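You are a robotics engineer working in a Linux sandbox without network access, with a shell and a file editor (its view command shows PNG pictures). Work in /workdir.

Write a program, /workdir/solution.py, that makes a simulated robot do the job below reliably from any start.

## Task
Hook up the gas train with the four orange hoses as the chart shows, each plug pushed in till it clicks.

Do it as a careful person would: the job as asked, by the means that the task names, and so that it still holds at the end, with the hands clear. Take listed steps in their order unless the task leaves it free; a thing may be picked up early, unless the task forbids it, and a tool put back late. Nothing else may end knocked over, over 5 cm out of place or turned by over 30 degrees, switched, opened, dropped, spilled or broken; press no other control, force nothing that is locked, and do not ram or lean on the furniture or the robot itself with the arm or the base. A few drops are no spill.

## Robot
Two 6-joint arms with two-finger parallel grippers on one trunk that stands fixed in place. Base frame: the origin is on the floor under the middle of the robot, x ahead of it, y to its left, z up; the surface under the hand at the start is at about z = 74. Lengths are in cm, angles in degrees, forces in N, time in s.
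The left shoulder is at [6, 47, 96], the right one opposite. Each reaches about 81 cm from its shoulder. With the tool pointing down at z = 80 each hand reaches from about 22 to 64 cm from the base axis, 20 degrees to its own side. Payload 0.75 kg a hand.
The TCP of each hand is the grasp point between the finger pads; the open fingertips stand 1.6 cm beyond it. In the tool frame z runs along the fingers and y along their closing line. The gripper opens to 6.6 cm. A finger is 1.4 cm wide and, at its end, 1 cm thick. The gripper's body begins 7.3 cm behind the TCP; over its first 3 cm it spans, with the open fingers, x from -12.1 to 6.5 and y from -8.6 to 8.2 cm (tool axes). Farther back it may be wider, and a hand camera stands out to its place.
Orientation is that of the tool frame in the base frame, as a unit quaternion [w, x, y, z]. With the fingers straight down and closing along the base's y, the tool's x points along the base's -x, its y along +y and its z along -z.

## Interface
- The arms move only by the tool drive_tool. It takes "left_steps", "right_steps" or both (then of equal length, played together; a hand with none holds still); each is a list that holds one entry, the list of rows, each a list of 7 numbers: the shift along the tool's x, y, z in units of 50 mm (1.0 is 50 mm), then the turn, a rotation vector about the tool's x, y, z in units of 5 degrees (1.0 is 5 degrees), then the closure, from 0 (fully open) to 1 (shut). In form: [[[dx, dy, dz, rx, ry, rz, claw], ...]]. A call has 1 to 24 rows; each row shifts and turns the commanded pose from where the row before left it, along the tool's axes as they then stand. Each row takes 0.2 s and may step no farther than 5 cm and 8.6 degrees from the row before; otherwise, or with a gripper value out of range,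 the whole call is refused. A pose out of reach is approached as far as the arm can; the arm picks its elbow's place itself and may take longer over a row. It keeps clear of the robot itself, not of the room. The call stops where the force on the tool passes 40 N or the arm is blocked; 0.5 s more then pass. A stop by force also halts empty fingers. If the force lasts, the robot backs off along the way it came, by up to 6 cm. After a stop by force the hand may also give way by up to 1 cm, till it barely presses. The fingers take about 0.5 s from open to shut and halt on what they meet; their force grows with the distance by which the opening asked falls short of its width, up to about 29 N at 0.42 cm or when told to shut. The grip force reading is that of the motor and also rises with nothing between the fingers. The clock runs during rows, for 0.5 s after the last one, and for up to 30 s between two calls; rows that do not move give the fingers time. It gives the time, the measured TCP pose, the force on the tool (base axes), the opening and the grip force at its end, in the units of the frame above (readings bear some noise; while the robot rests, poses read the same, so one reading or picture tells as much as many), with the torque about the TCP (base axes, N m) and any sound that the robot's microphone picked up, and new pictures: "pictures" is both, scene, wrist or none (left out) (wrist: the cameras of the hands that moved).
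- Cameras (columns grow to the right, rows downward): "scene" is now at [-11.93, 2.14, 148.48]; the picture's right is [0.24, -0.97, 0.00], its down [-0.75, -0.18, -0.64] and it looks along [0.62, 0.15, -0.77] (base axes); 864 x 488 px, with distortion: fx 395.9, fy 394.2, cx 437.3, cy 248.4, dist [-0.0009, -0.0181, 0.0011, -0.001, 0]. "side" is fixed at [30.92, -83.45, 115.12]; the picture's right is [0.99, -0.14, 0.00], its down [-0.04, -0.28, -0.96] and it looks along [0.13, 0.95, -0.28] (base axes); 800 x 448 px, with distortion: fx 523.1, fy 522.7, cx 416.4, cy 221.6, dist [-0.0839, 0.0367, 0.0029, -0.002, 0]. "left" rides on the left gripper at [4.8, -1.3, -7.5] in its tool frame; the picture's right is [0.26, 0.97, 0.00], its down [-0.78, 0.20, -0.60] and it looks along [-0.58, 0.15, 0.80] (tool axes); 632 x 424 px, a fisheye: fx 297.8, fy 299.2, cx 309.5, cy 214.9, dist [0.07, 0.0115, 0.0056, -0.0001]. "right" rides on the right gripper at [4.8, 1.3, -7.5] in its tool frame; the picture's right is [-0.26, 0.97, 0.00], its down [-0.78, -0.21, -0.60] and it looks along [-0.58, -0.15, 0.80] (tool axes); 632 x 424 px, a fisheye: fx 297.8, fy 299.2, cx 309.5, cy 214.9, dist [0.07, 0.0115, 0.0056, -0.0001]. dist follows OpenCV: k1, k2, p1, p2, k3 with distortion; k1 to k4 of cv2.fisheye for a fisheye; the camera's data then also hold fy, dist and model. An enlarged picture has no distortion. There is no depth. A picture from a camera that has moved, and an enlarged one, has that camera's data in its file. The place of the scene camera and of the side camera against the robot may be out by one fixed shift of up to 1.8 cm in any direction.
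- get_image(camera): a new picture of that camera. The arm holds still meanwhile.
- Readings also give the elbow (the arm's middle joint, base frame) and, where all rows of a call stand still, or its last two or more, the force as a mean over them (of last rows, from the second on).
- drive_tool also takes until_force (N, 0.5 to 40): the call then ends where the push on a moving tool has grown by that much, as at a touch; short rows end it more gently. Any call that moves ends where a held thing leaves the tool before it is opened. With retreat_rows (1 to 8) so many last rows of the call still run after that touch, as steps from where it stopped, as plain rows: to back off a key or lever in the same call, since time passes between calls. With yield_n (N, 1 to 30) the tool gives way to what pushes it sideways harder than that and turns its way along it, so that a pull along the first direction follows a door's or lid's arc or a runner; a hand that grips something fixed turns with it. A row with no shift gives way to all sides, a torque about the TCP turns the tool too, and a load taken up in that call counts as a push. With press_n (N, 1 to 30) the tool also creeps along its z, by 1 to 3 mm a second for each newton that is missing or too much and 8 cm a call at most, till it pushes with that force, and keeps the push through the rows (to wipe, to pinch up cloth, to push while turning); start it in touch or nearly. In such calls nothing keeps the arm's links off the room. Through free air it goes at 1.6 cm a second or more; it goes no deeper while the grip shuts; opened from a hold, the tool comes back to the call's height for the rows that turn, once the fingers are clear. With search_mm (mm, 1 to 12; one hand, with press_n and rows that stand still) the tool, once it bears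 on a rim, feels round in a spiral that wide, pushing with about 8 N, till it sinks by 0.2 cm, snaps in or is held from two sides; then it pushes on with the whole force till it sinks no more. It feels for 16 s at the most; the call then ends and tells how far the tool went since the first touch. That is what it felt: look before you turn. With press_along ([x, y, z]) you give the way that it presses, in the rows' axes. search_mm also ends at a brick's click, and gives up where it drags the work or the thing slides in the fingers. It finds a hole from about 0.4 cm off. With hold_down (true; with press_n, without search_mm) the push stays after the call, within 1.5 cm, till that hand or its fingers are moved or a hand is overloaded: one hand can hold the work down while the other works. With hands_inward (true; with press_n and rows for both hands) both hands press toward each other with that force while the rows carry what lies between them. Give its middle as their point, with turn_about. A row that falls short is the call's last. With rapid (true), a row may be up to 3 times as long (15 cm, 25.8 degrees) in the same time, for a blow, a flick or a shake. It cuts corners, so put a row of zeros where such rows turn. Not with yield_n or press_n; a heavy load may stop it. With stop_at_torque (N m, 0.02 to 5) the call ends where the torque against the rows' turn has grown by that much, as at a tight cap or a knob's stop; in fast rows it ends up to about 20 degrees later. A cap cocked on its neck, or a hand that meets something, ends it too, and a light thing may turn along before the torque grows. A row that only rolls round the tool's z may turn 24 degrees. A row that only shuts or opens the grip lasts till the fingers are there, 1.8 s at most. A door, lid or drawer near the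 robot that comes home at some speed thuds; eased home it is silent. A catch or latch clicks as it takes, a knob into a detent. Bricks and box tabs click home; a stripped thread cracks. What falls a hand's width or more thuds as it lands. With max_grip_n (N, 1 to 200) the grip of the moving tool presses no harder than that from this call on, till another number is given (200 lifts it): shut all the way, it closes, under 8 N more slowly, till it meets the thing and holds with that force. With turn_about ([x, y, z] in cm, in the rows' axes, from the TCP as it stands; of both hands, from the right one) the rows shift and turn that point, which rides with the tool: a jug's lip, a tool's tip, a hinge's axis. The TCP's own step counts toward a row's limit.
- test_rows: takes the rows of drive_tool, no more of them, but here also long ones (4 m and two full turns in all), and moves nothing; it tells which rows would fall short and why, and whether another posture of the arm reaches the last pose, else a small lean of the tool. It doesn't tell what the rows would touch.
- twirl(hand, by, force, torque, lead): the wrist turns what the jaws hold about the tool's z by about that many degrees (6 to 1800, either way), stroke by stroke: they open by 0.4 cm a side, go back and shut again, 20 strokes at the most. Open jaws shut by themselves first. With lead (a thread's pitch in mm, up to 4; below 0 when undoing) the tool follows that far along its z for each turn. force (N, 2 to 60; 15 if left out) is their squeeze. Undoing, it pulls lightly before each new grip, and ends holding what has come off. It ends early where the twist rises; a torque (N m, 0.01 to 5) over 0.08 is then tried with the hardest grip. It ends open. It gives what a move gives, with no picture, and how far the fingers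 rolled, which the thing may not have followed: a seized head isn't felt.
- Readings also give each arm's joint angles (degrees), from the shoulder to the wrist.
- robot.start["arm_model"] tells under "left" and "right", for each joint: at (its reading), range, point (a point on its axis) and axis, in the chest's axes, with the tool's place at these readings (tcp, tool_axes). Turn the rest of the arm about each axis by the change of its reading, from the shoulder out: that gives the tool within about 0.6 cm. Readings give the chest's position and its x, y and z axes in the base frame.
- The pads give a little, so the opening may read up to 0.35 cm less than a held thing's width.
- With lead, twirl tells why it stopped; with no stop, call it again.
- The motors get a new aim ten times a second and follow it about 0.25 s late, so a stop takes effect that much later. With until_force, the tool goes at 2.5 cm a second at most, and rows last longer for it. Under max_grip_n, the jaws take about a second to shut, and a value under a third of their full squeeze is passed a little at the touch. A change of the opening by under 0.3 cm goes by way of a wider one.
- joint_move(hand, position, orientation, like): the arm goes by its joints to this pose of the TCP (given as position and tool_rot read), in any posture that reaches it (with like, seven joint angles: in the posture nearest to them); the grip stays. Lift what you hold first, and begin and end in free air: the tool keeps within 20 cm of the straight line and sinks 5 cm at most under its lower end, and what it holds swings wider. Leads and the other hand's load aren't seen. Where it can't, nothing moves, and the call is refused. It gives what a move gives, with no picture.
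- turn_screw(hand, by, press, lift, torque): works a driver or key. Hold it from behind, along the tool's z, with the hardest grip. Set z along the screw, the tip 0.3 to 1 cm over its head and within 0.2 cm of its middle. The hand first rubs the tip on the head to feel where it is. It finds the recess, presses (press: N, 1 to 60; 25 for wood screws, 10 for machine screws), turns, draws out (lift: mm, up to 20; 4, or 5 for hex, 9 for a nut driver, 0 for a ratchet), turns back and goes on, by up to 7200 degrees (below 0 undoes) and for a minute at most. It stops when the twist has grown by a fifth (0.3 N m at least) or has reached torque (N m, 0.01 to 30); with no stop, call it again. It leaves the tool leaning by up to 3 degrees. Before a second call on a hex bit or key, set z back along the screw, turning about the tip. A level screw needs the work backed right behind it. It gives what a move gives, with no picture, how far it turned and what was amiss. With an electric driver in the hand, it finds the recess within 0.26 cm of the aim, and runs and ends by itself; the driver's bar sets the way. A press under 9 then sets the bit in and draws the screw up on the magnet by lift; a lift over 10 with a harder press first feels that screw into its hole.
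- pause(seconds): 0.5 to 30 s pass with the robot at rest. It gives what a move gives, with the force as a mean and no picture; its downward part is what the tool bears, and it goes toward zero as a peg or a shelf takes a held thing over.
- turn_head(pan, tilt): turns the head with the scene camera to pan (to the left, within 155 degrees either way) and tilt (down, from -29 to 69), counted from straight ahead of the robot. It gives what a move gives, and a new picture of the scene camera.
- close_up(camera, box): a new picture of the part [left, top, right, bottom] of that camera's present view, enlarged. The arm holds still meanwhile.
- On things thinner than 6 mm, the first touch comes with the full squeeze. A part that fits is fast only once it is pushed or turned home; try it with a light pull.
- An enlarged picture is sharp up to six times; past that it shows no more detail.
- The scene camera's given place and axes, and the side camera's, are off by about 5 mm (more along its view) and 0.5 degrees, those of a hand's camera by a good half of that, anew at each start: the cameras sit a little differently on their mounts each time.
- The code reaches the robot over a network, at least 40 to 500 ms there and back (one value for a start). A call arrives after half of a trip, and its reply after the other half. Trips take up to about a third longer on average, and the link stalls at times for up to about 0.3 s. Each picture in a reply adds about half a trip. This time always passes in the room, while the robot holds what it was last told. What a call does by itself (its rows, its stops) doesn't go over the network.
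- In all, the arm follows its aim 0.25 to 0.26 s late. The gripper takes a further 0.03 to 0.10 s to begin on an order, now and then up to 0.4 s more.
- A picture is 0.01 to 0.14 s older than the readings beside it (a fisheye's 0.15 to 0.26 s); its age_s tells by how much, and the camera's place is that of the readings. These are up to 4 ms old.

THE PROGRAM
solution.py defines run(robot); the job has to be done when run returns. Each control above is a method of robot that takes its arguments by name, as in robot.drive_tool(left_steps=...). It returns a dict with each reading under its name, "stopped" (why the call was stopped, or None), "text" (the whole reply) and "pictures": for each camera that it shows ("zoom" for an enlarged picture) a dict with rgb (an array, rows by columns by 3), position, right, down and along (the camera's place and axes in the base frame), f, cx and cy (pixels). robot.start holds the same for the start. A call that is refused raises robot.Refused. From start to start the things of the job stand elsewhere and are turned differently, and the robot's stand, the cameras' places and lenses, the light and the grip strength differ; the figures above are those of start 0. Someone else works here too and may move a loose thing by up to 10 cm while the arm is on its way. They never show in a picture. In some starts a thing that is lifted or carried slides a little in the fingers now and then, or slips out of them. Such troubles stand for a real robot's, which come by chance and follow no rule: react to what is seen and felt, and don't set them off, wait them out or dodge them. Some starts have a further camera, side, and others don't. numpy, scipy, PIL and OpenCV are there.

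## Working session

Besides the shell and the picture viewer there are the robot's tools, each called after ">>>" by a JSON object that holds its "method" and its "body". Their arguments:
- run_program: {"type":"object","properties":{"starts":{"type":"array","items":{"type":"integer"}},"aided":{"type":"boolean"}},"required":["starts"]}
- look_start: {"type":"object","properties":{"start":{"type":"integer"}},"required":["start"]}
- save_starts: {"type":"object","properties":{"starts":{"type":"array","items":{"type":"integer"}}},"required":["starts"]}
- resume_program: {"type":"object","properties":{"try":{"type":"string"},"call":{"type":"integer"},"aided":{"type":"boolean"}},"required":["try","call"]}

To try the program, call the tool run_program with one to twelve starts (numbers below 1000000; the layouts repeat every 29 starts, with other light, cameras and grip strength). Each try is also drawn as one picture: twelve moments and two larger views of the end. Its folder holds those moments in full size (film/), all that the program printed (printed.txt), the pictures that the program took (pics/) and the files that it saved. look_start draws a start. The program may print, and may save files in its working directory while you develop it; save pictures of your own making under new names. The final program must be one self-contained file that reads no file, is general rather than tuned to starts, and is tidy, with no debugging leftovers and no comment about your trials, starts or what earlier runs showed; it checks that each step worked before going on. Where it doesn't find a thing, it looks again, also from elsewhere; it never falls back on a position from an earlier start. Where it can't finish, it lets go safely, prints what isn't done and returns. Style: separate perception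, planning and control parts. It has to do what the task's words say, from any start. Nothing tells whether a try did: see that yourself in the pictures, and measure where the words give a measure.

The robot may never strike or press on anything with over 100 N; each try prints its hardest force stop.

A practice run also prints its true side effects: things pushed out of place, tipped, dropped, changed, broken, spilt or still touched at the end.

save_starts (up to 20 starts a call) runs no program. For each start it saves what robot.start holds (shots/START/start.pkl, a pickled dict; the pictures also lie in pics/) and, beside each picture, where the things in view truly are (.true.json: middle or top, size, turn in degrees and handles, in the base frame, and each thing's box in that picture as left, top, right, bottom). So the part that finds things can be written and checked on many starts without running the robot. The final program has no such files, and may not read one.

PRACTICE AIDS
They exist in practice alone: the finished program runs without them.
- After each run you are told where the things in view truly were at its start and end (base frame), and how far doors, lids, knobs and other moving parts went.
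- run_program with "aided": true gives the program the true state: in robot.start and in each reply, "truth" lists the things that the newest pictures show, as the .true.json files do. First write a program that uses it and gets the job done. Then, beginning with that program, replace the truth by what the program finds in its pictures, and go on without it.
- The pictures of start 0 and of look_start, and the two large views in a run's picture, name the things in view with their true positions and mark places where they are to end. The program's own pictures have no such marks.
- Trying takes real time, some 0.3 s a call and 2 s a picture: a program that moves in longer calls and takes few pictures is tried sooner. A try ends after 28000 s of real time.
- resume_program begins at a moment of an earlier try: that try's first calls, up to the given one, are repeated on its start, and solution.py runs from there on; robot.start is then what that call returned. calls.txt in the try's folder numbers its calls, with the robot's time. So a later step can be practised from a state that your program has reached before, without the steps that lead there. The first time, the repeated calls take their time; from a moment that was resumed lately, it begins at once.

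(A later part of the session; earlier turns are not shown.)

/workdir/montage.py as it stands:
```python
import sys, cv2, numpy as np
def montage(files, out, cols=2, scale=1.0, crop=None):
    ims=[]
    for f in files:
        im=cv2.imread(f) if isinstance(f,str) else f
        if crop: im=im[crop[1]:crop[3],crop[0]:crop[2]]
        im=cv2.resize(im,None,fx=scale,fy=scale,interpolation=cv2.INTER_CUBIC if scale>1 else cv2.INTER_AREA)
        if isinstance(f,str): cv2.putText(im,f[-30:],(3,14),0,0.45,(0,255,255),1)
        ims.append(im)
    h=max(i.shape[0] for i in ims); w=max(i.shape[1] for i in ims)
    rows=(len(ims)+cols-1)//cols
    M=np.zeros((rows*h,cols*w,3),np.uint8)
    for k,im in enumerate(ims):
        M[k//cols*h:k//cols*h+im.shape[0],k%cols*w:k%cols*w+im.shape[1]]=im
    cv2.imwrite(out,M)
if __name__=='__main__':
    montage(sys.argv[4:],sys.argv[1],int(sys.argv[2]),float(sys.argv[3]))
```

>>> {"method": "run_program", "body": {"starts": [0,1,2,3,4,5,6,7,8,9,10,11], "aided": true}}

```text
start 0: the program ran to its end; ended at 5 s after 5 calls; force stops 0; side effects: none; picture: runs/007_start0/film.png
truly, at the start (base frame, cm): orange hose middle [45.3, 0.4, 74.4]; hose plug middle [45.4, 15.9, 74.7], turned 180.0 degrees; hose plug middle [45.3, -15.1, 74.7], turned 180.0 degrees; orange hose middle [42.2, -7.0, 74.4]; hose plug middle [39.5, 8.3, 74.7], turned -170.0 degrees; hose plug middle [44.9, -22.3, 74.7], turned -170.0 degrees; orange hose middle [29.7, 0.0, 74.4]; hose plug middle [26.2, 15.1, 74.7], turned -170.0 degrees; hose plug middle [34.7, -14.5, 74.7], turned -157.0 degrees; orange hose middle [32.3, -9.3, 74.8]; hose plug middle [38.8, 4.8, 75.3], turned 158.0 degrees; hose plug middle [26.6, -23.7, 74.9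], turned 159.0 degrees; ampoule case middle [38.5, 42.0, 74.9], turned -10.0 degrees
truly, at the end (base frame, cm): orange hose middle [45.3, 0.4, 74.4]; hose plug middle [45.4, 15.9, 74.7], turned 180.0 degrees; hose plug middle [45.3, -15.1, 74.7], turned 180.0 degrees; orange hose middle [42.2, -7.0, 74.4]; hose plug middle [39.5, 8.3, 74.7], turned -170.0 degrees; hose plug middle [44.9, -22.3, 74.7], turned -170.0 degrees; orange hose middle [29.7, 0.0, 74.4]; hose plug middle [26.2, 15.1, 74.7], turned -170.0 degrees; hose plug middle [34.7, -14.5, 74.7], turned -157.0 degrees; orange hose middle [32.3, -9.3, 74.8]; hose plug middle [38.8, 4.8, 75.3], turned 158.0 degrees; hose plug middle [26.6, -23.7, 74.9], turned 159.0 degrees; ampoule case middle [38.5, 42.0, 74.9], turned -10.0 degrees; brown mailer right inner wall middle [39.8, 51.3, 74.1], turned to 0.0 degrees (shut 90.0, open 0.0); brown mailer right wall top middle [39.8, 54.5, 74.1], turned to 0.0 degrees (shut 90.0, open 0.0); brown mailer right front ear middle [31.6, 58.6, 74.1], turned to -0.0 degrees (shut 90.0, open 0.0)
truly, parts that move: brown mailer right inner wall turns from 90 (shut) to 0 (open) degrees: 0 at the start, 0 to 0 on the way, 0 at the end; brown mailer right wall top turns from 90 (shut) to 0 (open) degrees: 0 at the start, 0 to 0 on the way, 0 at the end; brown mailer right front ear turns from 90 (shut) to 0 (open) degrees: -0 at the start, -0 to -0 on the way, -0 at the end

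start 1: the program ran to its end; ended at 5 s after 5 calls; force stops 0; side effects: none; picture: runs/007_start1/film.png
truly, at the start (base frame, cm): orange hose middle [43.3, 5.5, 74.4]; hose plug middle [43.1, 20.9, 74.7], turned -178.0 degrees; hose plug middle [42.9, -10.0, 74.7], turned 178.0 degrees; orange hose middle [36.3, 6.2, 74.9]; hose plug middle [36.9, 21.6, 74.7], turned -1.0 degrees; hose plug middle [34.1, -9.1, 74.7], turned -10.0 degrees; orange hose middle [38.9, -7.3, 74.8]; hose plug middle [34.6, 7.6, 74.8], turned 21.0 degrees; hose plug middle [42.9, -22.3, 74.8], turned 16.0 degrees; orange hose middle [36.7, -7.4, 74.8]; hose plug middle [42.4, 6.8, 74.8], turned -14.0 degrees; hose plug middle [27.8, -19.9, 74.7], turned -40.0 degrees
truly, at the end (base frame, cm): orange hose middle [43.3, 5.5, 74.4]; hose plug middle [43.1, 20.9, 74.7], turned -178.0 degrees; hose plug middle [42.9, -10.0, 74.7], turned 178.0 degrees; orange hose middle [36.3, 6.2, 74.9]; hose plug middle [36.9, 21.6, 74.7], turned -1.0 degrees; hose plug middle [34.1, -9.1, 74.7], turned -10.0 degrees; orange hose middle [38.9, -7.3, 74.8]; hose plug middle [34.6, 7.6, 74.8], turned 21.0 degrees; hose plug middle [42.9, -22.3, 74.8], turned 16.0 degrees; orange hose middle [36.7, -7.4, 74.8]; hose plug middle [42.4, 6.8, 74.8], turned -14.0 degrees; hose plug middle [27.8, -19.9, 74.7], turned -40.0 degrees; ampoule case middle [38.5, 47.0, 74.9], turned -10.0 degrees; brown mailer right inner wall middle [39.8, 56.3, 74.1], turned to 0.0 degrees (shut 90.0, open 0.0); brown mailer right wall top middle [39.8, 59.5, 74.1], turned to 0.0 degrees (shut 90.0, open 0.0); brown mailer right front ear middle [31.6, 63.6, 74.1], turned to -0.0 degrees (shut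 90.0, open 0.0)
truly, parts that move: brown mailer right inner wall turns from 90 (shut) to 0 (open) degrees: 0 at the start, 0 to 0 on the way, 0 at the end; brown mailer right wall top turns from 90 (shut) to 0 (open) degrees: 0 at the start, 0 to 0 on the way, 0 at the end; brown mailer right front ear turns from 90 (shut) to 0 (open) degrees: -0 at the start, -0 to -0 on the way, -0 at the end

start 2: the program ran to its end; ended at 6 s after 5 calls; force stops 0; side effects: none; picture: runs/007_start2/film.png
truly, at the start (base frame, cm): orange hose middle [35.3, -11.6, 74.7]; hose plug middle [37.3, 3.8, 74.8], turned 175.0 degrees; hose plug middle [32.8, -26.9, 74.8], turned 170.0 degrees; orange hose middle [30.0, -3.1, 74.9]; hose plug middle [31.3, 12.3, 74.8], turned 177.0 degrees; hose plug middle [27.3, -18.3, 74.8], turned 162.0 degrees; orange hose middle [34.6, -21.3, 74.4]; hose plug middle [28.8, -6.9, 74.7], turned -157.0 degrees; hose plug middle [40.2, -35.8, 74.7], turned -159.0 degrees; orange hose middle [28.1, -14.2, 74.4]; hose plug middle [25.8, 1.1, 74.7], turned -171.0 degrees; hose plug middle [30.5, -29.5, 74.7], turned -171.0 degrees; ampoule case middle [33.5, 37.0, 74.9], turned -10.0 degrees
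truly, at the end (base frame, cm): orange hose middle [35.3, -11.6, 74.7]; hose plug middle [37.3, 3.8, 74.8], turned 175.0 degrees; hose plug middle [32.8, -26.9, 74.8], turned 170.0 degrees; orange hose middle [30.0, -3.1, 74.9]; hose plug middle [31.3, 12.3, 74.8], turned 177.0 degrees; hose plug middle [27.3, -18.3, 74.8], turned 162.0 degrees; orange hose middle [34.6, -21.3, 74.4]; hose plug middle [28.8, -6.9, 74.7], turned -157.0 degrees; hose plug middle [40.2, -35.8, 74.7], turned -159.0 degrees; orange hose middle [28.1, -14.2, 74.4]; hose plug middle [25.8, 1.1, 74.7], turned -171.0 degrees; hose plug middle [30.5, -29.5, 74.7], turned -171.0 degrees; brown mailer right inner wall middle [34.8, 46.3, 74.1], turned to 0.0 degrees (shut 90.0, open 0.0); ampoule case middle [33.5, 37.0, 74.9], turned -10.0 degrees; brown mailer right wall top middle [34.8, 49.5, 74.1], turned to 0.0 degrees (shut 90.0, open 0.0); brown mailer right outer wall middle [34.8, 52.7, 74.1], turned to -0.0 degrees (shut 90.0, open 0.0)
truly, parts that move: brown mailer right inner wall turns from 90 (shut) to 0 (open) degrees: 0 at the start, 0 to 0 on the way, 0 at the end; brown mailer right wall top turns from 90 (shut) to 0 (open) degrees: 0 at the start, 0 to 0 on the way, 0 at the end; brown mailer right outer wall turns from 90 (shut) to 0 (open) degrees: -0 at the start, -0 to -0 on the way, -0 at the end

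start 3: the program ran to its end; ended at 6 s after 5 calls; force stops 0; side effects: none; picture: runs/007_start3/film.png
truly, at the start (base frame, cm): orange hose middle [44.3, 11.5, 74.4]; hose plug middle [45.2, 27.0, 74.7], turned 177.0 degrees; hose plug middle [43.4, -4.0, 74.7], turned 177.0 degrees; orange hose middle [39.1, 3.2, 74.4]; hose plug middle [39.0, 18.7, 74.7], turned -179.0 degrees; hose plug middle [39.4, -12.3, 74.7], turned -179.0 degrees; orange hose middle [34.0, 5.2, 74.4]; hose plug middle [33.3, 20.7, 74.7], turned -178.0 degrees; hose plug middle [34.6, -10.3, 74.7], turned -178.0 degrees; orange hose middle [28.5, 5.8, 74.4]; hose plug middle [29.2, 21.3, 74.7], turned 177.0 degrees; hose plug middle [27.9, -9.6, 74.7], turned 177.0 degrees; ampoule case middle [38.5, 47.0, 74.9], turned -10.0 degrees
truly, at the end (base frame, cm): orange hose middle [44.3, 11.5, 74.4]; hose plug middle [45.2, 27.0, 74.7], turned 177.0 degrees; hose plug middle [43.4, -4.0, 74.7], turned 177.0 degrees; orange hose middle [39.1, 3.2, 74.4]; hose plug middle [39.0, 18.7, 74.7], turned -179.0 degrees; hose plug middle [39.4, -12.3, 74.7], turned -179.0 degrees; orange hose middle [34.0, 5.2, 74.4]; hose plug middle [33.3, 20.7, 74.7], turned -178.0 degrees; hose plug middle [34.6, -10.3, 74.7], turned -178.0 degrees; orange hose middle [28.5, 5.8, 74.4]; hose plug middle [29.2, 21.3, 74.7], turned 177.0 degrees; hose plug middle [27.9, -9.6, 74.7], turned 177.0 degrees; ampoule case middle [38.5, 47.0, 74.9], turned -10.0 degrees; brown mailer right inner wall middle [39.8, 56.3, 74.1], turned to 0.0 degrees (shut 90.0, open 0.0); brown mailer right wall top middle [39.8, 59.5, 74.1], turned to 0.0 degrees (shut 90.0, open 0.0); brown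 mailer right front ear middle [31.6, 63.6, 74.1], turned to -0.0 degrees (shut 90.0, open 0.0)
truly, parts that move: brown mailer right inner wall turns from 90 (shut) to 0 (open) degrees: 0 at the start, 0 to 0 on the way, 0 at the end; brown mailer right wall top turns from 90 (shut) to 0 (open) degrees: 0 at the start, 0 to 0 on the way, 0 at the end; brown mailer right front ear turns from 90 (shut) to 0 (open) degrees: -0 at the start, -0 to -0 on the way, -0 at the end

start 4: the program ran to its end; ended at 5 s after 5 calls; force stops 0; side effects: none; picture: runs/007_start4/film.png
truly, at the start (base frame, cm): orange hose middle [44.4, 10.8, 74.4]; hose plug middle [44.8, 26.3, 74.7], turned 178.0 degrees; hose plug middle [44.0, -4.7, 74.7], turned 178.0 degrees; orange hose middle [40.2, -1.4, 74.4]; hose plug middle [40.9, 14.1, 74.7], turned 178.0 degrees; hose plug middle [39.4, -16.9, 74.7], turned 177.0 degrees; orange hose middle [39.3, 6.9, 74.7]; hose plug middle [38.2, 22.4, 74.7], turned -179.0 degrees; hose plug middle [41.9, -8.3, 74.8], turned -166.0 degrees; orange hose middle [32.2, -2.8, 74.4]; hose plug middle [32.3, 12.7, 74.7], turned 180.0 degrees; hose plug middle [32.4, -18.3, 74.7], turned -179.0 degrees
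truly, at the end (base frame, cm): orange hose middle [44.4, 10.8, 74.4]; hose plug middle [44.8, 26.3, 74.7], turned 178.0 degrees; hose plug middle [44.0, -4.7, 74.7], turned 178.0 degrees; orange hose middle [40.2, -1.4, 74.4]; hose plug middle [40.9, 14.1, 74.7], turned 178.0 degrees; hose plug middle [39.4, -16.9, 74.7], turned 177.0 degrees; orange hose middle [39.3, 6.9, 74.7]; hose plug middle [38.2, 22.4, 74.7], turned -179.0 degrees; hose plug middle [41.9, -8.3, 74.8], turned -166.0 degrees; orange hose middle [32.2, -2.8, 74.4]; hose plug middle [32.3, 12.7, 74.7], turned 180.0 degrees; hose plug middle [32.4, -18.3, 74.7], turned -179.0 degrees; ampoule case middle [38.5, 47.0, 74.9], turned -10.0 degrees; brown mailer right inner wall middle [39.8, 56.3, 74.1], turned to 0.0 degrees (shut 90.0, open 0.0); brown mailer right wall top middle [39.8, 59.5, 74.1], turned to 0.0 degrees (shut 90.0, open 0.0); brown mailer right front ear middle [31.6, 63.6, 74.1], turned to -0.0 degrees (shut 90.0, open 0.0)
truly, parts that move: brown mailer right inner wall turns from 90 (shut) to 0 (open) degrees: 0 at the start, 0 to 0 on the way, 0 at the end; brown mailer right wall top turns from 90 (shut) to 0 (open) degrees: 0 at the start, 0 to 0 on the way, 0 at the end; brown mailer right front ear turns from 90 (shut) to 0 (open) degrees: -0 at the start, -0 to -0 on the way, -0 at the end

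start 5: the program ran to its end; ended at 5 s after 5 calls; force stops 0; side effects: none; picture: runs/007_start5/film.png
truly, at the start (base frame, cm): orange hose middle [38.9, -1.9, 74.4]; hose plug middle [38.0, 13.5, 74.7], turned -177.0 degrees; hose plug middle [39.7, -17.4, 74.7], turned -177.0 degrees; orange hose middle [35.5, -12.4, 74.4]; hose plug middle [35.1, 3.1, 74.7], turned -178.0 degrees; hose plug middle [36.1, -27.9, 74.7], turned -178.0 degrees; orange hose middle [26.8, -0.1, 74.4]; hose plug middle [23.7, 15.1, 74.7], turned -171.0 degrees; hose plug middle [31.4, -14.9, 74.7], turned -160.0 degrees; orange hose middle [29.6, -20.3, 74.4]; hose plug middle [24.9, -5.5, 74.7], turned -163.0 degrees; hose plug middle [34.7, -34.9, 74.7], turned -161.0 degrees; ampoule case middle [33.5, 37.0, 74.9], turned -10.0 degrees
truly, at the end (base frame, cm): orange hose middle [38.9, -1.9, 74.4]; hose plug middle [38.0, 13.5, 74.7], turned -177.0 degrees; hose plug middle [39.7, -17.4, 74.7], turned -177.0 degrees; orange hose middle [35.5, -12.4, 74.4]; hose plug middle [35.1, 3.1, 74.7], turned -178.0 degrees; hose plug middle [36.1, -27.9, 74.7], turned -178.0 degrees; orange hose middle [26.8, -0.1, 74.4]; hose plug middle [23.7, 15.1, 74.7], turned -171.0 degrees; hose plug middle [31.4, -14.9, 74.7], turned -160.0 degrees; orange hose middle [29.6, -20.3, 74.4]; hose plug middle [24.9, -5.5, 74.7], turned -163.0 degrees; hose plug middle [34.7, -34.9, 74.7], turned -161.0 degrees; brown mailer right inner wall middle [34.8, 46.3, 74.1], turned to 0.0 degrees (shut 90.0, open 0.0); ampoule case middle [33.5, 37.0, 74.9], turned -10.0 degrees; brown mailer right wall top middle [34.8, 49.5, 74.1], turned to 0.0 degrees (shut 90.0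, open 0.0); brown mailer right outer wall middle [34.8, 52.7, 74.1], turned to -0.0 degrees (shut 90.0, open 0.0)
truly, parts that move: brown mailer right inner wall turns from 90 (shut) to 0 (open) degrees: 0 at the start, 0 to 0 on the way, 0 at the end; brown mailer right wall top turns from 90 (shut) to 0 (open) degrees: 0 at the start, 0 to 0 on the way, 0 at the end; brown mailer right outer wall turns from 90 (shut) to 0 (open) degrees: -0 at the start, -0 to -0 on the way, -0 at the end

start 6: the program ran to its end; ended at 6 s after 5 calls; force stops 0; side effects: none; picture: runs/007_start6/film.png
truly, at the start (base frame, cm): orange hose middle [41.7, 7.8, 74.4]; hose plug middle [39.7, 23.2, 74.7], turned -173.0 degrees; hose plug middle [43.7, -7.6, 74.7], turned -173.0 degrees; orange hose middle [40.2, -6.9, 74.4]; hose plug middle [38.6, 8.6, 74.7], turned -174.0 degrees; hose plug middle [41.9, -22.3, 74.7], turned -174.0 degrees; orange hose middle [35.5, -10.4, 74.4]; hose plug middle [34.9, 5.1, 74.7], turned -178.0 degrees; hose plug middle [36.0, -25.9, 74.7], turned -178.0 degrees; orange hose middle [28.1, -14.7, 74.4]; hose plug middle [27.7, 0.8, 74.7], turned -178.0 degrees; hose plug middle [28.5, -30.2, 74.7], turned -178.0 degrees; ampoule case middle [38.5, 42.0, 74.9], turned -10.0 degrees
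truly, at the end (base frame, cm): orange hose middle [41.7, 7.8, 74.4]; hose plug middle [39.7, 23.2, 74.7], turned -173.0 degrees; hose plug middle [43.7, -7.6, 74.7], turned -173.0 degrees; orange hose middle [40.2, -6.9, 74.4]; hose plug middle [38.6, 8.6, 74.7], turned -174.0 degrees; hose plug middle [41.9, -22.3, 74.7], turned -174.0 degrees; orange hose middle [35.5, -10.4, 74.4]; hose plug middle [34.9, 5.1, 74.7], turned -178.0 degrees; hose plug middle [36.0, -25.9, 74.7], turned -178.0 degrees; orange hose middle [28.1, -14.7, 74.4]; hose plug middle [27.7, 0.8, 74.7], turned -178.0 degrees; hose plug middle [28.5, -30.2, 74.7], turned -178.0 degrees; ampoule case middle [38.5, 42.0, 74.9], turned -10.0 degrees; brown mailer right inner wall middle [39.8, 51.3, 74.1], turned to 0.0 degrees (shut 90.0, open 0.0); brown mailer right wall top middle [39.8, 54.5, 74.1], turned to 0.0 degrees (shut 90.0, open 0.0); brown mailer right front ear middle [31.6, 58.6, 74.1], turned to -0.0 degrees (shut 90.0, open 0.0)
truly, parts that move: brown mailer right inner wall turns from 90 (shut) to 0 (open) degrees: 0 at the start, 0 to 0 on the way, 0 at the end; brown mailer right wall top turns from 90 (shut) to 0 (open) degrees: 0 at the start, 0 to 0 on the way, 0 at the end; brown mailer right front ear turns from 90 (shut) to 0 (open) degrees: -0 at the start, -0 to -0 on the way, -0 at the end

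start 7: the program ran to its end; ended at 5 s after 5 calls; force stops 0; side effects: none; picture: runs/007_start7/film.png
truly, at the start (base frame, cm): orange hose middle [44.1, 8.2, 74.4]; hose plug middle [43.0, 23.6, 74.7], turned -176.0 degrees; hose plug middle [45.2, -7.3, 74.7], turned -176.0 degrees; orange hose middle [38.7, 7.4, 74.4]; hose plug middle [37.4, 22.9, 74.7], turned -172.0 degrees; hose plug middle [38.4, -8.0, 74.7], turned 175.0 degrees; orange hose middle [32.1, 0.7, 74.7]; hose plug middle [35.2, 15.9, 74.8], turned 168.0 degrees; hose plug middle [29.4, -14.5, 74.8], turned 170.0 degrees; orange hose middle [31.4, -5.2, 74.4]; hose plug middle [22.4, 7.4, 73.9], turned -144.0 degrees; hose plug middle [40.5, -17.8, 74.7], turned -143.0 degrees; ampoule case middle [38.5, 47.0, 74.9], turned -10.0 degrees
truly, at the end (base frame, cm): orange hose middle [44.1, 8.2, 74.4]; hose plug middle [43.0, 23.6, 74.7], turned -176.0 degrees; hose plug middle [45.2, -7.3, 74.7], turned -176.0 degrees; orange hose middle [38.7, 7.4, 74.4]; hose plug middle [37.4, 22.9, 74.7], turned -172.0 degrees; hose plug middle [38.4, -8.0, 74.7], turned 175.0 degrees; orange hose middle [32.1, 0.7, 74.7]; hose plug middle [35.2, 15.9, 74.8], turned 168.0 degrees; hose plug middle [29.4, -14.5, 74.8], turned 170.0 degrees; orange hose middle [31.4, -5.2, 74.4]; hose plug middle [22.4, 7.4, 73.9], turned -144.0 degrees; hose plug middle [40.5, -17.8, 74.7], turned -143.0 degrees; ampoule case middle [38.5, 47.0, 74.9], turned -10.0 degrees; brown mailer right inner wall middle [39.8, 56.3, 74.1], turned to 0.0 degrees (shut 90.0, open 0.0); brown mailer right wall top middle [39.8, 59.5, 74.1], turned to 0.0 degrees (shut 90.0, open 0.0); brown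 mailer right front ear middle [31.6, 63.6, 74.1], turned to -0.0 degrees (shut 90.0, open 0.0)
truly, parts that move: brown mailer right inner wall turns from 90 (shut) to 0 (open) degrees: 0 at the start, 0 to 0 on the way, 0 at the end; brown mailer right wall top turns from 90 (shut) to 0 (open) degrees: 0 at the start, 0 to 0 on the way, 0 at the end; brown mailer right front ear turns from 90 (shut) to 0 (open) degrees: -0 at the start, -0 to -0 on the way, -0 at the end

start 8: the program ran to its end; ended at 5 s after 5 calls; force stops 0; side effects: none; picture: runs/007_start8/film.png
truly, at the start (base frame, cm): orange hose middle [43.6, 6.8, 74.7]; hose plug middle [44.9, 22.2, 74.8], turned 177.0 degrees; hose plug middle [41.9, -8.6, 74.8], turned 174.0 degrees; orange hose middle [43.2, -6.3, 74.4]; hose plug middle [41.1, 9.1, 74.7], turned -172.0 degrees; hose plug middle [45.0, -21.7, 74.7], turned -175.0 degrees; orange hose middle [39.6, 0.9, 74.4]; hose plug middle [39.5, 16.4, 74.7], turned 175.0 degrees; hose plug middle [41.8, -14.3, 74.7], turned -168.0 degrees; orange hose middle [31.2, -6.7, 74.4]; hose plug middle [29.8, 8.7, 74.7], turned -174.0 degrees; hose plug middle [32.6, -22.1, 74.7], turned -175.0 degrees; ampoule case middle [38.5, 42.0, 74.9], turned -10.0 degrees
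truly, at the end (base frame, cm): orange hose middle [43.6, 6.8, 74.7]; hose plug middle [44.9, 22.2, 74.8], turned 177.0 degrees; hose plug middle [41.9, -8.6, 74.8], turned 174.0 degrees; orange hose middle [43.2, -6.3, 74.4]; hose plug middle [41.1, 9.1, 74.7], turned -172.0 degrees; hose plug middle [45.0, -21.7, 74.7], turned -175.0 degrees; orange hose middle [39.6, 0.9, 74.4]; hose plug middle [39.5, 16.4, 74.7], turned 175.0 degrees; hose plug middle [41.8, -14.3, 74.7], turned -168.0 degrees; orange hose middle [31.2, -6.7, 74.4]; hose plug middle [29.8, 8.7, 74.7], turned -174.0 degrees; hose plug middle [32.6, -22.1, 74.7], turned -175.0 degrees; ampoule case middle [38.5, 42.0, 74.9], turned -10.0 degrees; brown mailer right inner wall middle [39.8, 51.3, 74.1], turned to 0.0 degrees (shut 90.0, open 0.0); brown mailer right wall top middle [39.8, 54.5, 74.1], turned to 0.0 degrees (shut 90.0, open 0.0); brown mailer right front ear middle [31.6, 58.6, 74.1], turned to -0.0 degrees (shut 90.0, open 0.0)
truly, parts that move: brown mailer right inner wall turns from 90 (shut) to 0 (open) degrees: 0 at the start, 0 to 0 on the way, 0 at the end; brown mailer right wall top turns from 90 (shut) to 0 (open) degrees: 0 at the start, 0 to 0 on the way, 0 at the end; brown mailer right front ear turns from 90 (shut) to 0 (open) degrees: -0 at the start, -0 to -0 on the way, -0 at the end

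start 9: the program ran to its end; ended at 7 s after 5 calls; force stops 0; side effects: none; picture: runs/007_start9/film.png
truly, at the start (base frame, cm): orange hose middle [37.3, 16.7, 74.4]; hose plug middle [37.7, 32.2, 74.7], turned 179.0 degrees; hose plug middle [37.0, 1.2, 74.7], turned 179.0 degrees; orange hose middle [34.3, 8.6, 74.4]; hose plug middle [35.2, 24.1, 74.7], turned 177.0 degrees; hose plug middle [33.5, -6.9, 74.7], turned 177.0 degrees; orange hose middle [31.5, 2.0, 74.4]; hose plug middle [30.8, 17.5, 74.7], turned -177.0 degrees; hose plug middle [32.3, -13.4, 74.7], turned -177.0 degrees; orange hose middle [26.5, 0.9, 74.4]; hose plug middle [27.1, 16.4, 74.7], turned 178.0 degrees; hose plug middle [26.0, -14.6, 74.7], turned 178.0 degrees
truly, at the end (base frame, cm): orange hose middle [37.3, 16.7, 74.4]; hose plug middle [37.7, 32.2, 74.7], turned 179.0 degrees; hose plug middle [37.0, 1.2, 74.7], turned 179.0 degrees; orange hose middle [34.3, 8.6, 74.4]; hose plug middle [35.2, 24.1, 74.7], turned 177.0 degrees; hose plug middle [33.5, -6.9, 74.7], turned 177.0 degrees; orange hose middle [31.5, 2.0, 74.4]; hose plug middle [30.8, 17.5, 74.7], turned -177.0 degrees; hose plug middle [32.3, -13.4, 74.7], turned -177.0 degrees; orange hose middle [26.5, 0.9, 74.4]; hose plug middle [27.1, 16.4, 74.7], turned 178.0 degrees; hose plug middle [26.0, -14.6, 74.7], turned 178.0 degrees; ampoule case middle [33.5, 52.0, 74.9], turned -10.0 degrees; pressure plate middle [45.0, -51.0, 75.1], turned -90.0 degrees; brown mailer right inner wall middle [34.8, 61.3, 74.1], turned to 0.0 degrees (shut 90.0, open 0.0); brown mailer right wall top middle [34.8, 64.5, 74.1], turned to 0.0 degrees (shut 90.0, open 0.0)
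truly, parts that move: brown mailer right inner wall turns from 90 (shut) to 0 (open) degrees: 0 at the start, 0 to 0 on the way, 0 at the end; brown mailer right wall top turns from 90 (shut) to 0 (open) degrees: 0 at the start, 0 to 0 on the way, 0 at the end

start 10: the program ran to its end; ended at 5 s after 5 calls; force stops 0; side effects: none; picture: runs/007_start10/film.png
truly, at the start (base frame, cm): orange hose middle [39.7, 17.9, 74.4]; hose plug middle [40.1, 33.4, 74.7], turned 179.0 degrees; hose plug middle [39.4, 2.4, 74.7], turned 179.0 degrees; orange hose middle [34.9, 14.9, 74.4]; hose plug middle [34.2, 30.4, 74.7], turned -178.0 degrees; hose plug middle [35.6, -0.6, 74.7], turned -178.0 degrees; orange hose middle [37.0, 8.1, 74.4]; hose plug middle [36.0, 23.6, 74.7], turned -176.0 degrees; hose plug middle [37.9, -7.4, 74.7], turned -176.0 degrees; orange hose middle [23.5, 7.3, 74.4]; hose plug middle [23.9, 22.8, 74.7], turned 179.0 degrees; hose plug middle [23.1, -8.2, 74.7], turned 179.0 degrees
truly, at the end (base frame, cm): orange hose middle [39.7, 17.9, 74.4]; hose plug middle [40.1, 33.4, 74.7], turned 179.0 degrees; hose plug middle [39.4, 2.4, 74.7], turned 179.0 degrees; orange hose middle [34.9, 14.9, 74.4]; hose plug middle [34.2, 30.4, 74.7], turned -178.0 degrees; hose plug middle [35.6, -0.6, 74.7], turned -178.0 degrees; orange hose middle [37.0, 8.1, 74.4]; hose plug middle [36.0, 23.6, 74.7], turned -176.0 degrees; hose plug middle [37.9, -7.4, 74.7], turned -176.0 degrees; orange hose middle [23.5, 7.3, 74.4]; hose plug middle [23.9, 22.8, 74.7], turned 179.0 degrees; hose plug middle [23.1, -8.2, 74.7], turned 179.0 degrees; ampoule case middle [33.5, 52.0, 74.9], turned -10.0 degrees; pressure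 plate middle [45.0, -51.0, 75.1], turned -90.0 degrees; brown mailer right inner wall middle [34.8, 61.3, 74.1], turned to 0.0 degrees (shut 90.0, open 0.0); brown mailer right wall top middle [34.8, 64.5, 74.1], turned to 0.0 degrees (shut 90.0, open 0.0)
truly, parts that move: brown mailer right inner wall turns from 90 (shut) to 0 (open) degrees: 0 at the start, 0 to 0 on the way, 0 at the end; brown mailer right wall top turns from 90 (shut) to 0 (open) degrees: 0 at the start, 0 to 0 on the way, 0 at the end

start 11: the program ran to its end; ended at 5 s after 5 calls; force stops 0; side effects: none; picture: runs/007_start11/film.png
truly, at the start (base frame, cm): orange hose middle [44.9, 7.1, 74.4]; hose plug middle [44.7, 22.6, 74.7], turned -179.0 degrees; hose plug middle [45.2, -8.4, 74.7], turned -179.0 degrees; orange hose middle [40.8, -1.0, 74.4]; hose plug middle [40.0, 14.5, 74.7], turned -177.0 degrees; hose plug middle [41.6, -16.4, 74.7], turned -177.0 degrees; orange hose middle [36.0, 10.6, 74.4]; hose plug middle [35.5, 26.1, 74.7], turned -178.0 degrees; hose plug middle [36.5, -4.9, 74.7], turned -178.0 degrees; orange hose middle [30.4, 3.6, 74.4]; hose plug middle [32.9, 18.9, 74.7], turned 171.0 degrees; hose plug middle [28.1, -11.7, 74.7], turned 171.0 degrees; ampoule case middle [38.5, 47.0, 74.9], turned -10.0 degrees
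truly, at the end (base frame, cm): orange hose middle [44.9, 7.1, 74.4]; hose plug middle [44.7, 22.6, 74.7], turned -179.0 degrees; hose plug middle [45.2, -8.4, 74.7], turned -179.0 degrees; orange hose middle [40.8, -1.0, 74.4]; hose plug middle [40.0, 14.5, 74.7], turned -177.0 degrees; hose plug middle [41.6, -16.4, 74.7], turned -177.0 degrees; orange hose middle [36.0, 10.6, 74.4]; hose plug middle [35.5, 26.1, 74.7], turned -178.0 degrees; hose plug middle [36.5, -4.9, 74.7], turned -178.0 degrees; orange hose middle [30.4, 3.6, 74.4]; hose plug middle [32.9, 18.9, 74.7], turned 171.0 degrees; hose plug middle [28.1, -11.7, 74.7], turned 171.0 degrees; ampoule case middle [38.5, 47.0, 74.9], turned -10.0 degrees; brown mailer right inner wall middle [39.8, 56.3, 74.1], turned to 0.0 degrees (shut 90.0, open 0.0); brown mailer right wall top middle [39.8, 59.5, 74.1], turned to 0.0 degrees (shut 90.0, open 0.0); brown mailer right front ear middle [31.6, 63.6, 74.1], turned to -0.0 degrees (shut 90.0, open 0.0)
truly, parts that move: brown mailer right inner wall turns from 90 (shut) to 0 (open) degrees: 0 at the start, 0 to 0 on the way, 0 at the end; brown mailer right wall top turns from 90 (shut) to 0 (open) degrees: 0 at the start, 0 to 0 on the way, 0 at the end; brown mailer right front ear turns from 90 (shut) to 0 (open) degrees: -0 at the start, -0 to -0 on the way, -0 at the end
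```

```bash
cd /workdir; ls runs/007_start1/pics/*.png | xargs -n1 basename | tr '\n' ' '; python3 montage.py v/a.png 2 1 runs/007_start{1,8}/pics/003_zoom.png runs/007_start{2,10}/pics/003_zoom.png runs/007_start4/pics/00[45]_zoom.png
```

```text
000_left.png 000_right.png 000_scene.png 000_side.png 002_scene.png 003_zoom.png 004_zoom.png 005_zoom.png 
```

View /workdir/v/a.png

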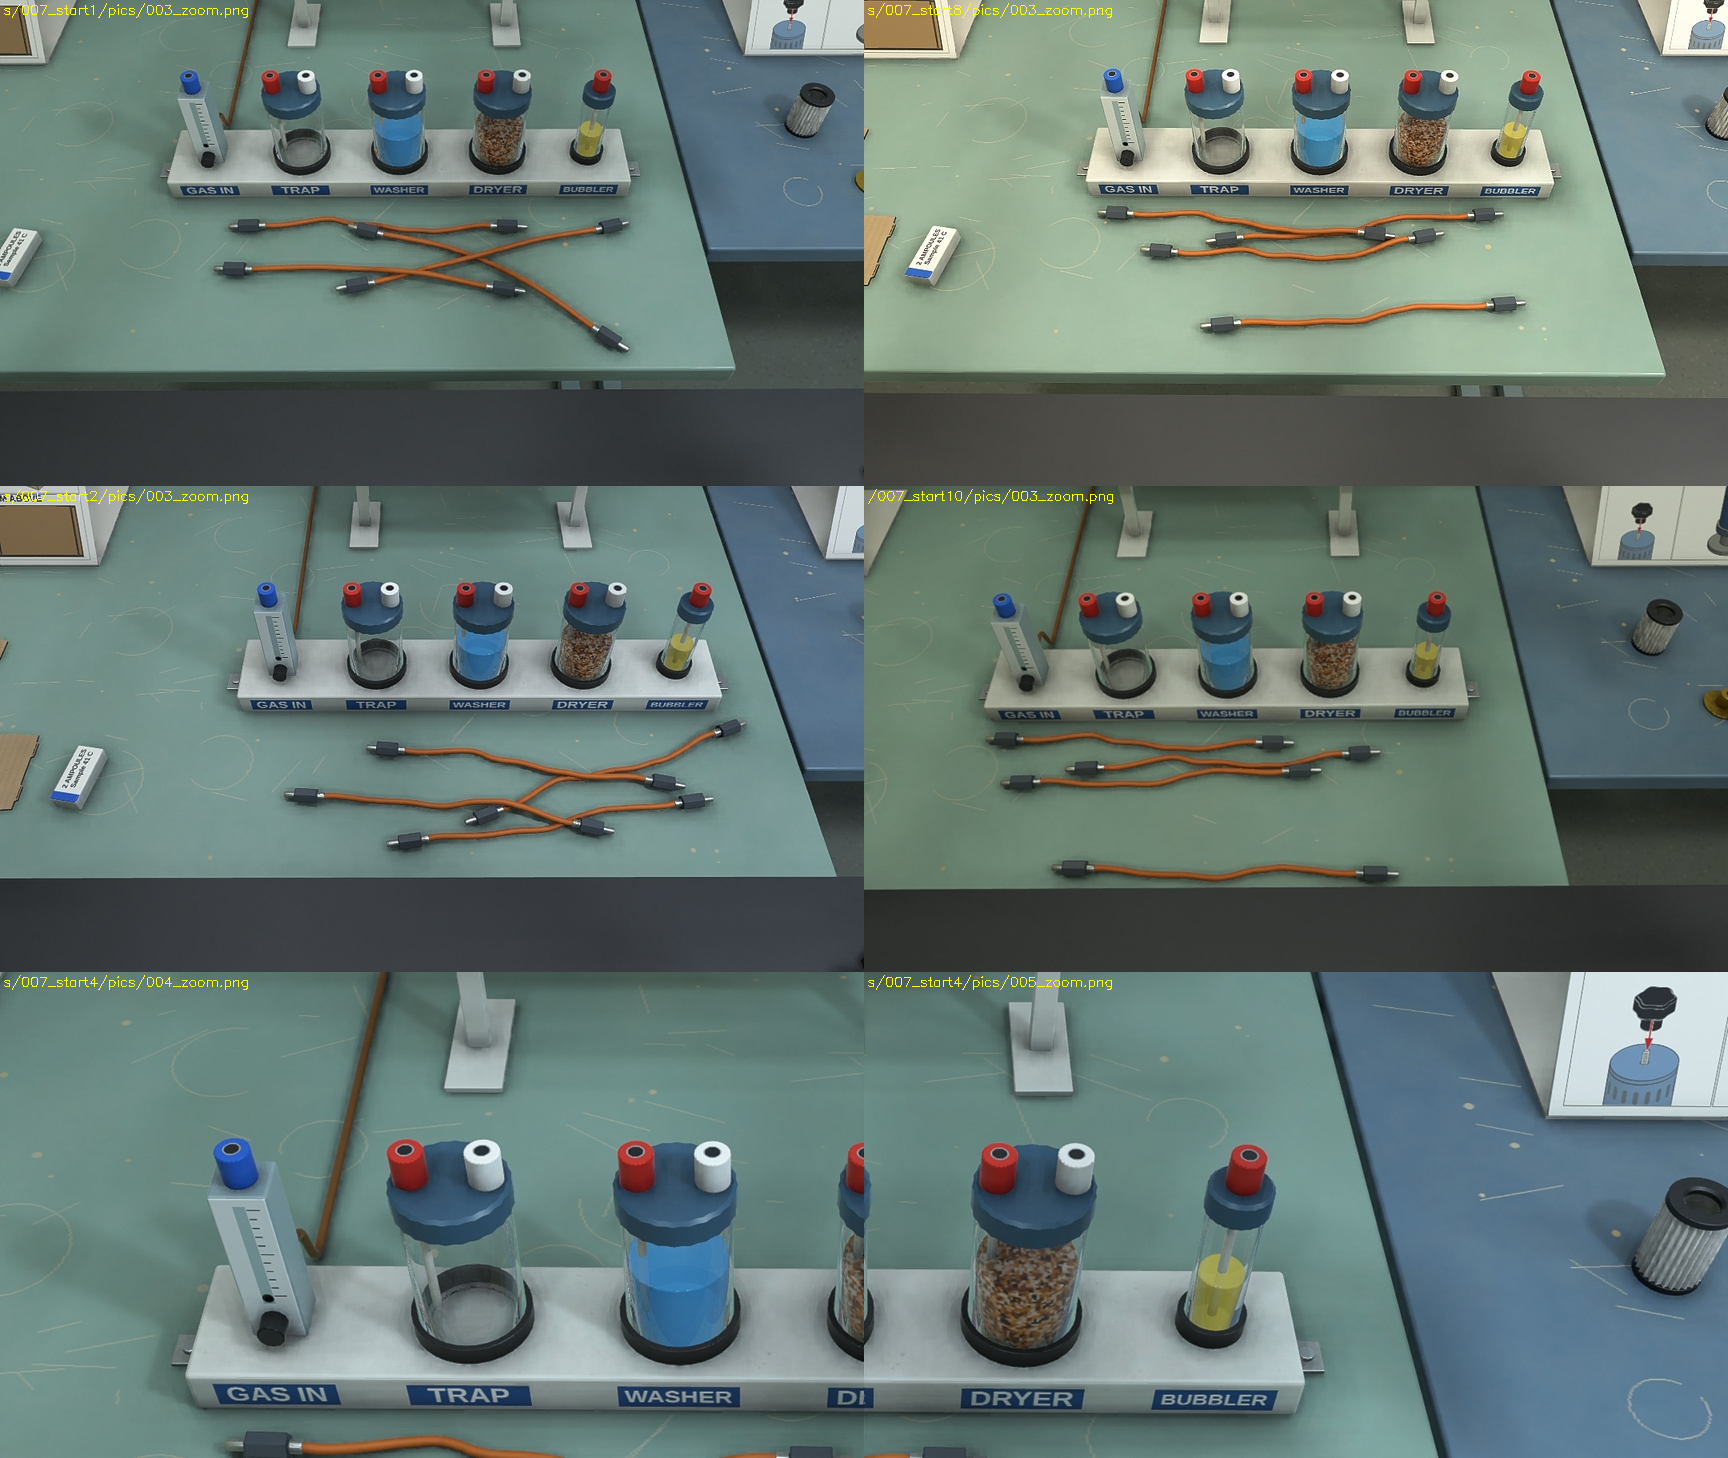

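```bash
cd /workdir; mkdir -p src; cat > src/00_head.py <<'E'
"""Hook up the gas train: four hoses, eight plugs, as the chart shows."""
import itertools

import cv2
import numpy as np
from scipy import ndimage
from scipy.optimize import least_squares
from scipy.spatial.transform import Rotation

# ----------------------------------------------------------------------------
# The equipment (cm, degrees)
# ----------------------------------------------------------------------------
BENCH_Z = 74.0
PORT_Z = BENCH_Z + 16.6
PORT_R, PORT_H, HOLE_R = 1.0, 2.0, 0.4
# The ports from left to right, and the four links between them on the chart.
PORTS = (("gas in", "blue"), ("trap", "red"), ("trap", "white"), ("washer", "red"),
         ("washer", "white"), ("dryer", "red"), ("dryer", "white"), ("bubbler", "red"))
LINKS = ((0, 2), (1, 3), (4, 5), (6, 7))

# A plug along its axis, from the middle of its hexagon toward its nose.
HEX_R, HEX_END = 0.866, 1.25
NOSE_R, NOSE_END = 0.32, 2.45
FERRULE_R, FERRULE_END = 0.42, -2.0
HOSE_R, HOSE_LENGTH = 0.37, 27.0

UP = np.array([0.0, 0.0, 1.0])
HANDS = ("left", "right")
SIDE = {"left": 1.0, "right": -1.0}


# ----------------------------------------------------------------------------
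# Geometry
# ----------------------------------------------------------------------------
def unit(v):
    v = np.asarray(v, float)
    return v / (np.linalg.norm(v, axis=-1, keepdims=True) + 1e-12)


def turn(axis, degrees):
    return Rotation.from_rotvec(unit(axis) * np.radians(degrees)).as_matrix()


def heading_vector(degrees):
    return np.array([np.cos(np.radians(degrees)), np.sin(np.radians(degrees)), 0.0])


def heading_of(v):
    return np.degrees(np.arctan2(v[1], v[0]))


def wrap(degrees):
    return (degrees + 180.0) % 360.0 - 180.0


def angle_between(a, b):
    return np.degrees(np.arccos(np.clip(unit(a) @ unit(b), -1.0, 1.0)))


def across(v, axis):
    """The part of v at right angles to the unit vector axis."""
    return v - (v @ axis) * axis


def turn_onto(a, b):
    """The least rotation that takes direction a to direction b."""
    return turn(np.cross(a, b), angle_between(a, b))


def rotation_vector(R):
    return np.degrees(Rotation.from_matrix(R).as_rotvec())


class View:
    """A picture with its camera."""

    def __init__(self, picture):
        self.rgb = picture["rgb"]
        self.position = np.array(picture["position"], float)
        axes = np.array([picture["right"], picture["down"], picture["along"]], float).T
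        self.axes = Rotation.from_matrix(axes).as_matrix()
        self.focal = np.array([picture["f"], picture.get("fy", picture["f"])], float)
        self.centre = np.array([picture["cx"], picture["cy"]], float)
        self.size = np.array(self.rgb.shape[1::-1], float)

    def project(self, points):
        local = (np.asarray(points, float) - self.position) @ self.axes
        return local[..., :2] / np.maximum(local[..., 2:], 1e-3) * self.focal + self.centre

    def rays(self, pixels):
        xy = (np.asarray(pixels, float) - self.centre) / self.focal
        return unit(np.concatenate([xy, np.ones_like(xy[..., :1])], -1) @ self.axes.T)

    def on_level(self, pixels, z):
        rays = self.rays(pixels)
        return self.position + rays * ((z - self.position[2]) / rays[..., 2:])

    def scale_at(self, point):
        """Pixels per cm."""
        return self.focal[0] / ((point - self.position) @ self.axes[:, 2])

    def shows(self, points, margin=0.0):
        pixels = self.project(points)
        return np.all((pixels >= margin) & (pixels <= self.size - 1 - margin), axis=-1)


def sample(image, pixels):
    """Bilinear samples of an image at (..., 2) pixels."""
    flat = np.asarray(pixels, np.float32).reshape(-1, 2)
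    count = len(flat)
    grid = np.resize(flat, (-(-count // 1024), 1024, 2))
    values = cv2.remap(image, grid, None, cv2.INTER_LINEAR, borderMode=cv2.BORDER_REPLICATE)
    values = values.reshape(-1, *image.shape[2:])[:count]
    return values.reshape(*np.shape(pixels)[:-1], *image.shape[2:])


def blurred(image, sigma):
    return cv2.GaussianBlur(np.asarray(image, np.float32), (0, 0), sigma)


E
cat > src/10_rack.py <<'E'
# ----------------------------------------------------------------------------
# Perception: the rack
# ----------------------------------------------------------------------------
def colour_name(rgb):
    r, g, b = rgb
    if r > 1.1 * (g + b):
        return "red"
    if b > 0.8 * (r + g):
        return "blue"
    if min(rgb) > 0.68 * max(rgb):
        return "white"
    return None


def find_ports(view):
    """The eight ports, left to right: dark holes in coloured tops that stand in a row."""
    step = 0.08
    xs, ys = np.arange(36, 64, step), np.arange(-46, 46, step)
    grid = np.stack(np.meshgrid(xs, ys, [PORT_Z], indexing="ij"), -1)[:, :, 0]
    top = blurred(sample(view.rgb, view.project(grid)), 0.1 / step)
    value = top.max(-1)
    shifts = [np.round(0.7 / step * heading_vector(a)[:2]).astype(int) for a in range(0, 360, 30)]
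    ring = np.array([np.roll(value, shift, (0, 1)) for shift in shifts])
    depth = blurred((np.sort(ring, 0)[1] - value) / (ring.mean(0) + 20), 0.08 / step)
    peaks = (depth == ndimage.maximum_filter(depth, int(1.5 / step))) & (depth > 0.12)
    holes = []
    for i, j in np.argwhere(peaks & view.shows(grid, 8)):
        around = np.array([top[(i + a) % len(xs), (j + b) % len(ys)] for a, b in shifts])
        names = [colour_name(rgb) for rgb in around]
        colour = colour_name(np.median(around, 0))
        if colour and names.count(colour) >= 9:
            holes.append((grid[i, j], colour, depth[i, j]))
    best, best_depth = None, 0.0
    for first, last in itertools.permutations(holes, 2):
        row = last[0] - first[0]
        if (first[1], last[1]) != (PORTS[0][1], PORTS[-1][1]) or not 35 < -row[1] < 60:
            continue
        inline = [h for h in holes if np.linalg.norm(across(h[0] - first[0], unit(row))) < 0.5
                  and last[0][1] <= h[0][1] <= first[0][1]]
        inline.sort(key=lambda h: -h[0][1])
        total = sum(h[2] for h in inline)
        if [h[1] for h in inline] == [colour for _, colour in PORTS] and total > best_depth:
            best, best_depth = np.array([h[0] for h in inline]), total
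    return best


E
cat > dev.py <<'E'
import glob, json, pickle, sys, time
for _f in sorted(glob.glob('/workdir/src/*.py')): exec(compile(open(_f).read(),_f,'exec'))
np.set_printoptions(precision=2,suppress=True,linewidth=200)
from montage import montage
def load(f):
    f=f.replace('.png','').replace('.json','')
    p=json.load(open(f+'.json')); p['rgb']=cv2.imread(f+'.png')[:,:,::-1].copy(); return p
def true_plugs(s):
    T={}
    for f in glob.glob(f'/workdir/shots/{s%29}/pics/*.true.json'):
        for t in json.load(open(f))['things']:
            if t['name']=='hose plug': T[tuple(t['centre'])]=t
    return list(T.values())
E
python3 - <<'E'
from dev import *
from camlib import Cam
for s in range(12):
    v=View(load(f'runs/007_start{s}/pics/003_zoom')); t=time.time()
    P=find_ports(v)
    print(s,None if P is None else (P[0,:2],P[-1,:2],-np.diff(P[:,1])),round(time.time()-t,2))
E
```

```text
0 None 0.23
1 None 0.16
2 (array([48.96, 18.  ]), array([ 48.88, -28.8 ]), array([9.2 , 4.08, 8.08, 4.08, 8.16, 4.08, 9.12])) 0.17
3 None 0.2
4 None 0.18
5 (array([46.72, 14.88]), array([ 46.8 , -30.48]), array([8.8 , 4.  , 7.84, 4.  , 7.84, 4.  , 8.88])) 0.17
6 (array([54.4 , 21.12]), array([ 54.24, -25.12]), array([9.04, 4.08, 8.  , 4.  , 8.  , 4.08, 9.04])) 0.17
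7 None 0.17
8 (array([53.36, 20.64]), array([ 53.12, -25.84]), array([9.12, 4.08, 8.  , 4.08, 8.08, 4.  , 9.12])) 0.17
9 (array([48.48, 30.4 ]), array([ 48.32, -15.68]), array([9.04, 4.  , 8.  , 4.  , 8.  , 4.  , 9.04])) 0.17
10 (array([47.04, 31.2 ]), array([ 47.28, -14.72]), array([8.96, 4.08, 7.92, 4.  , 8.  , 4.  , 8.96])) 0.18
11 None 0.19
```

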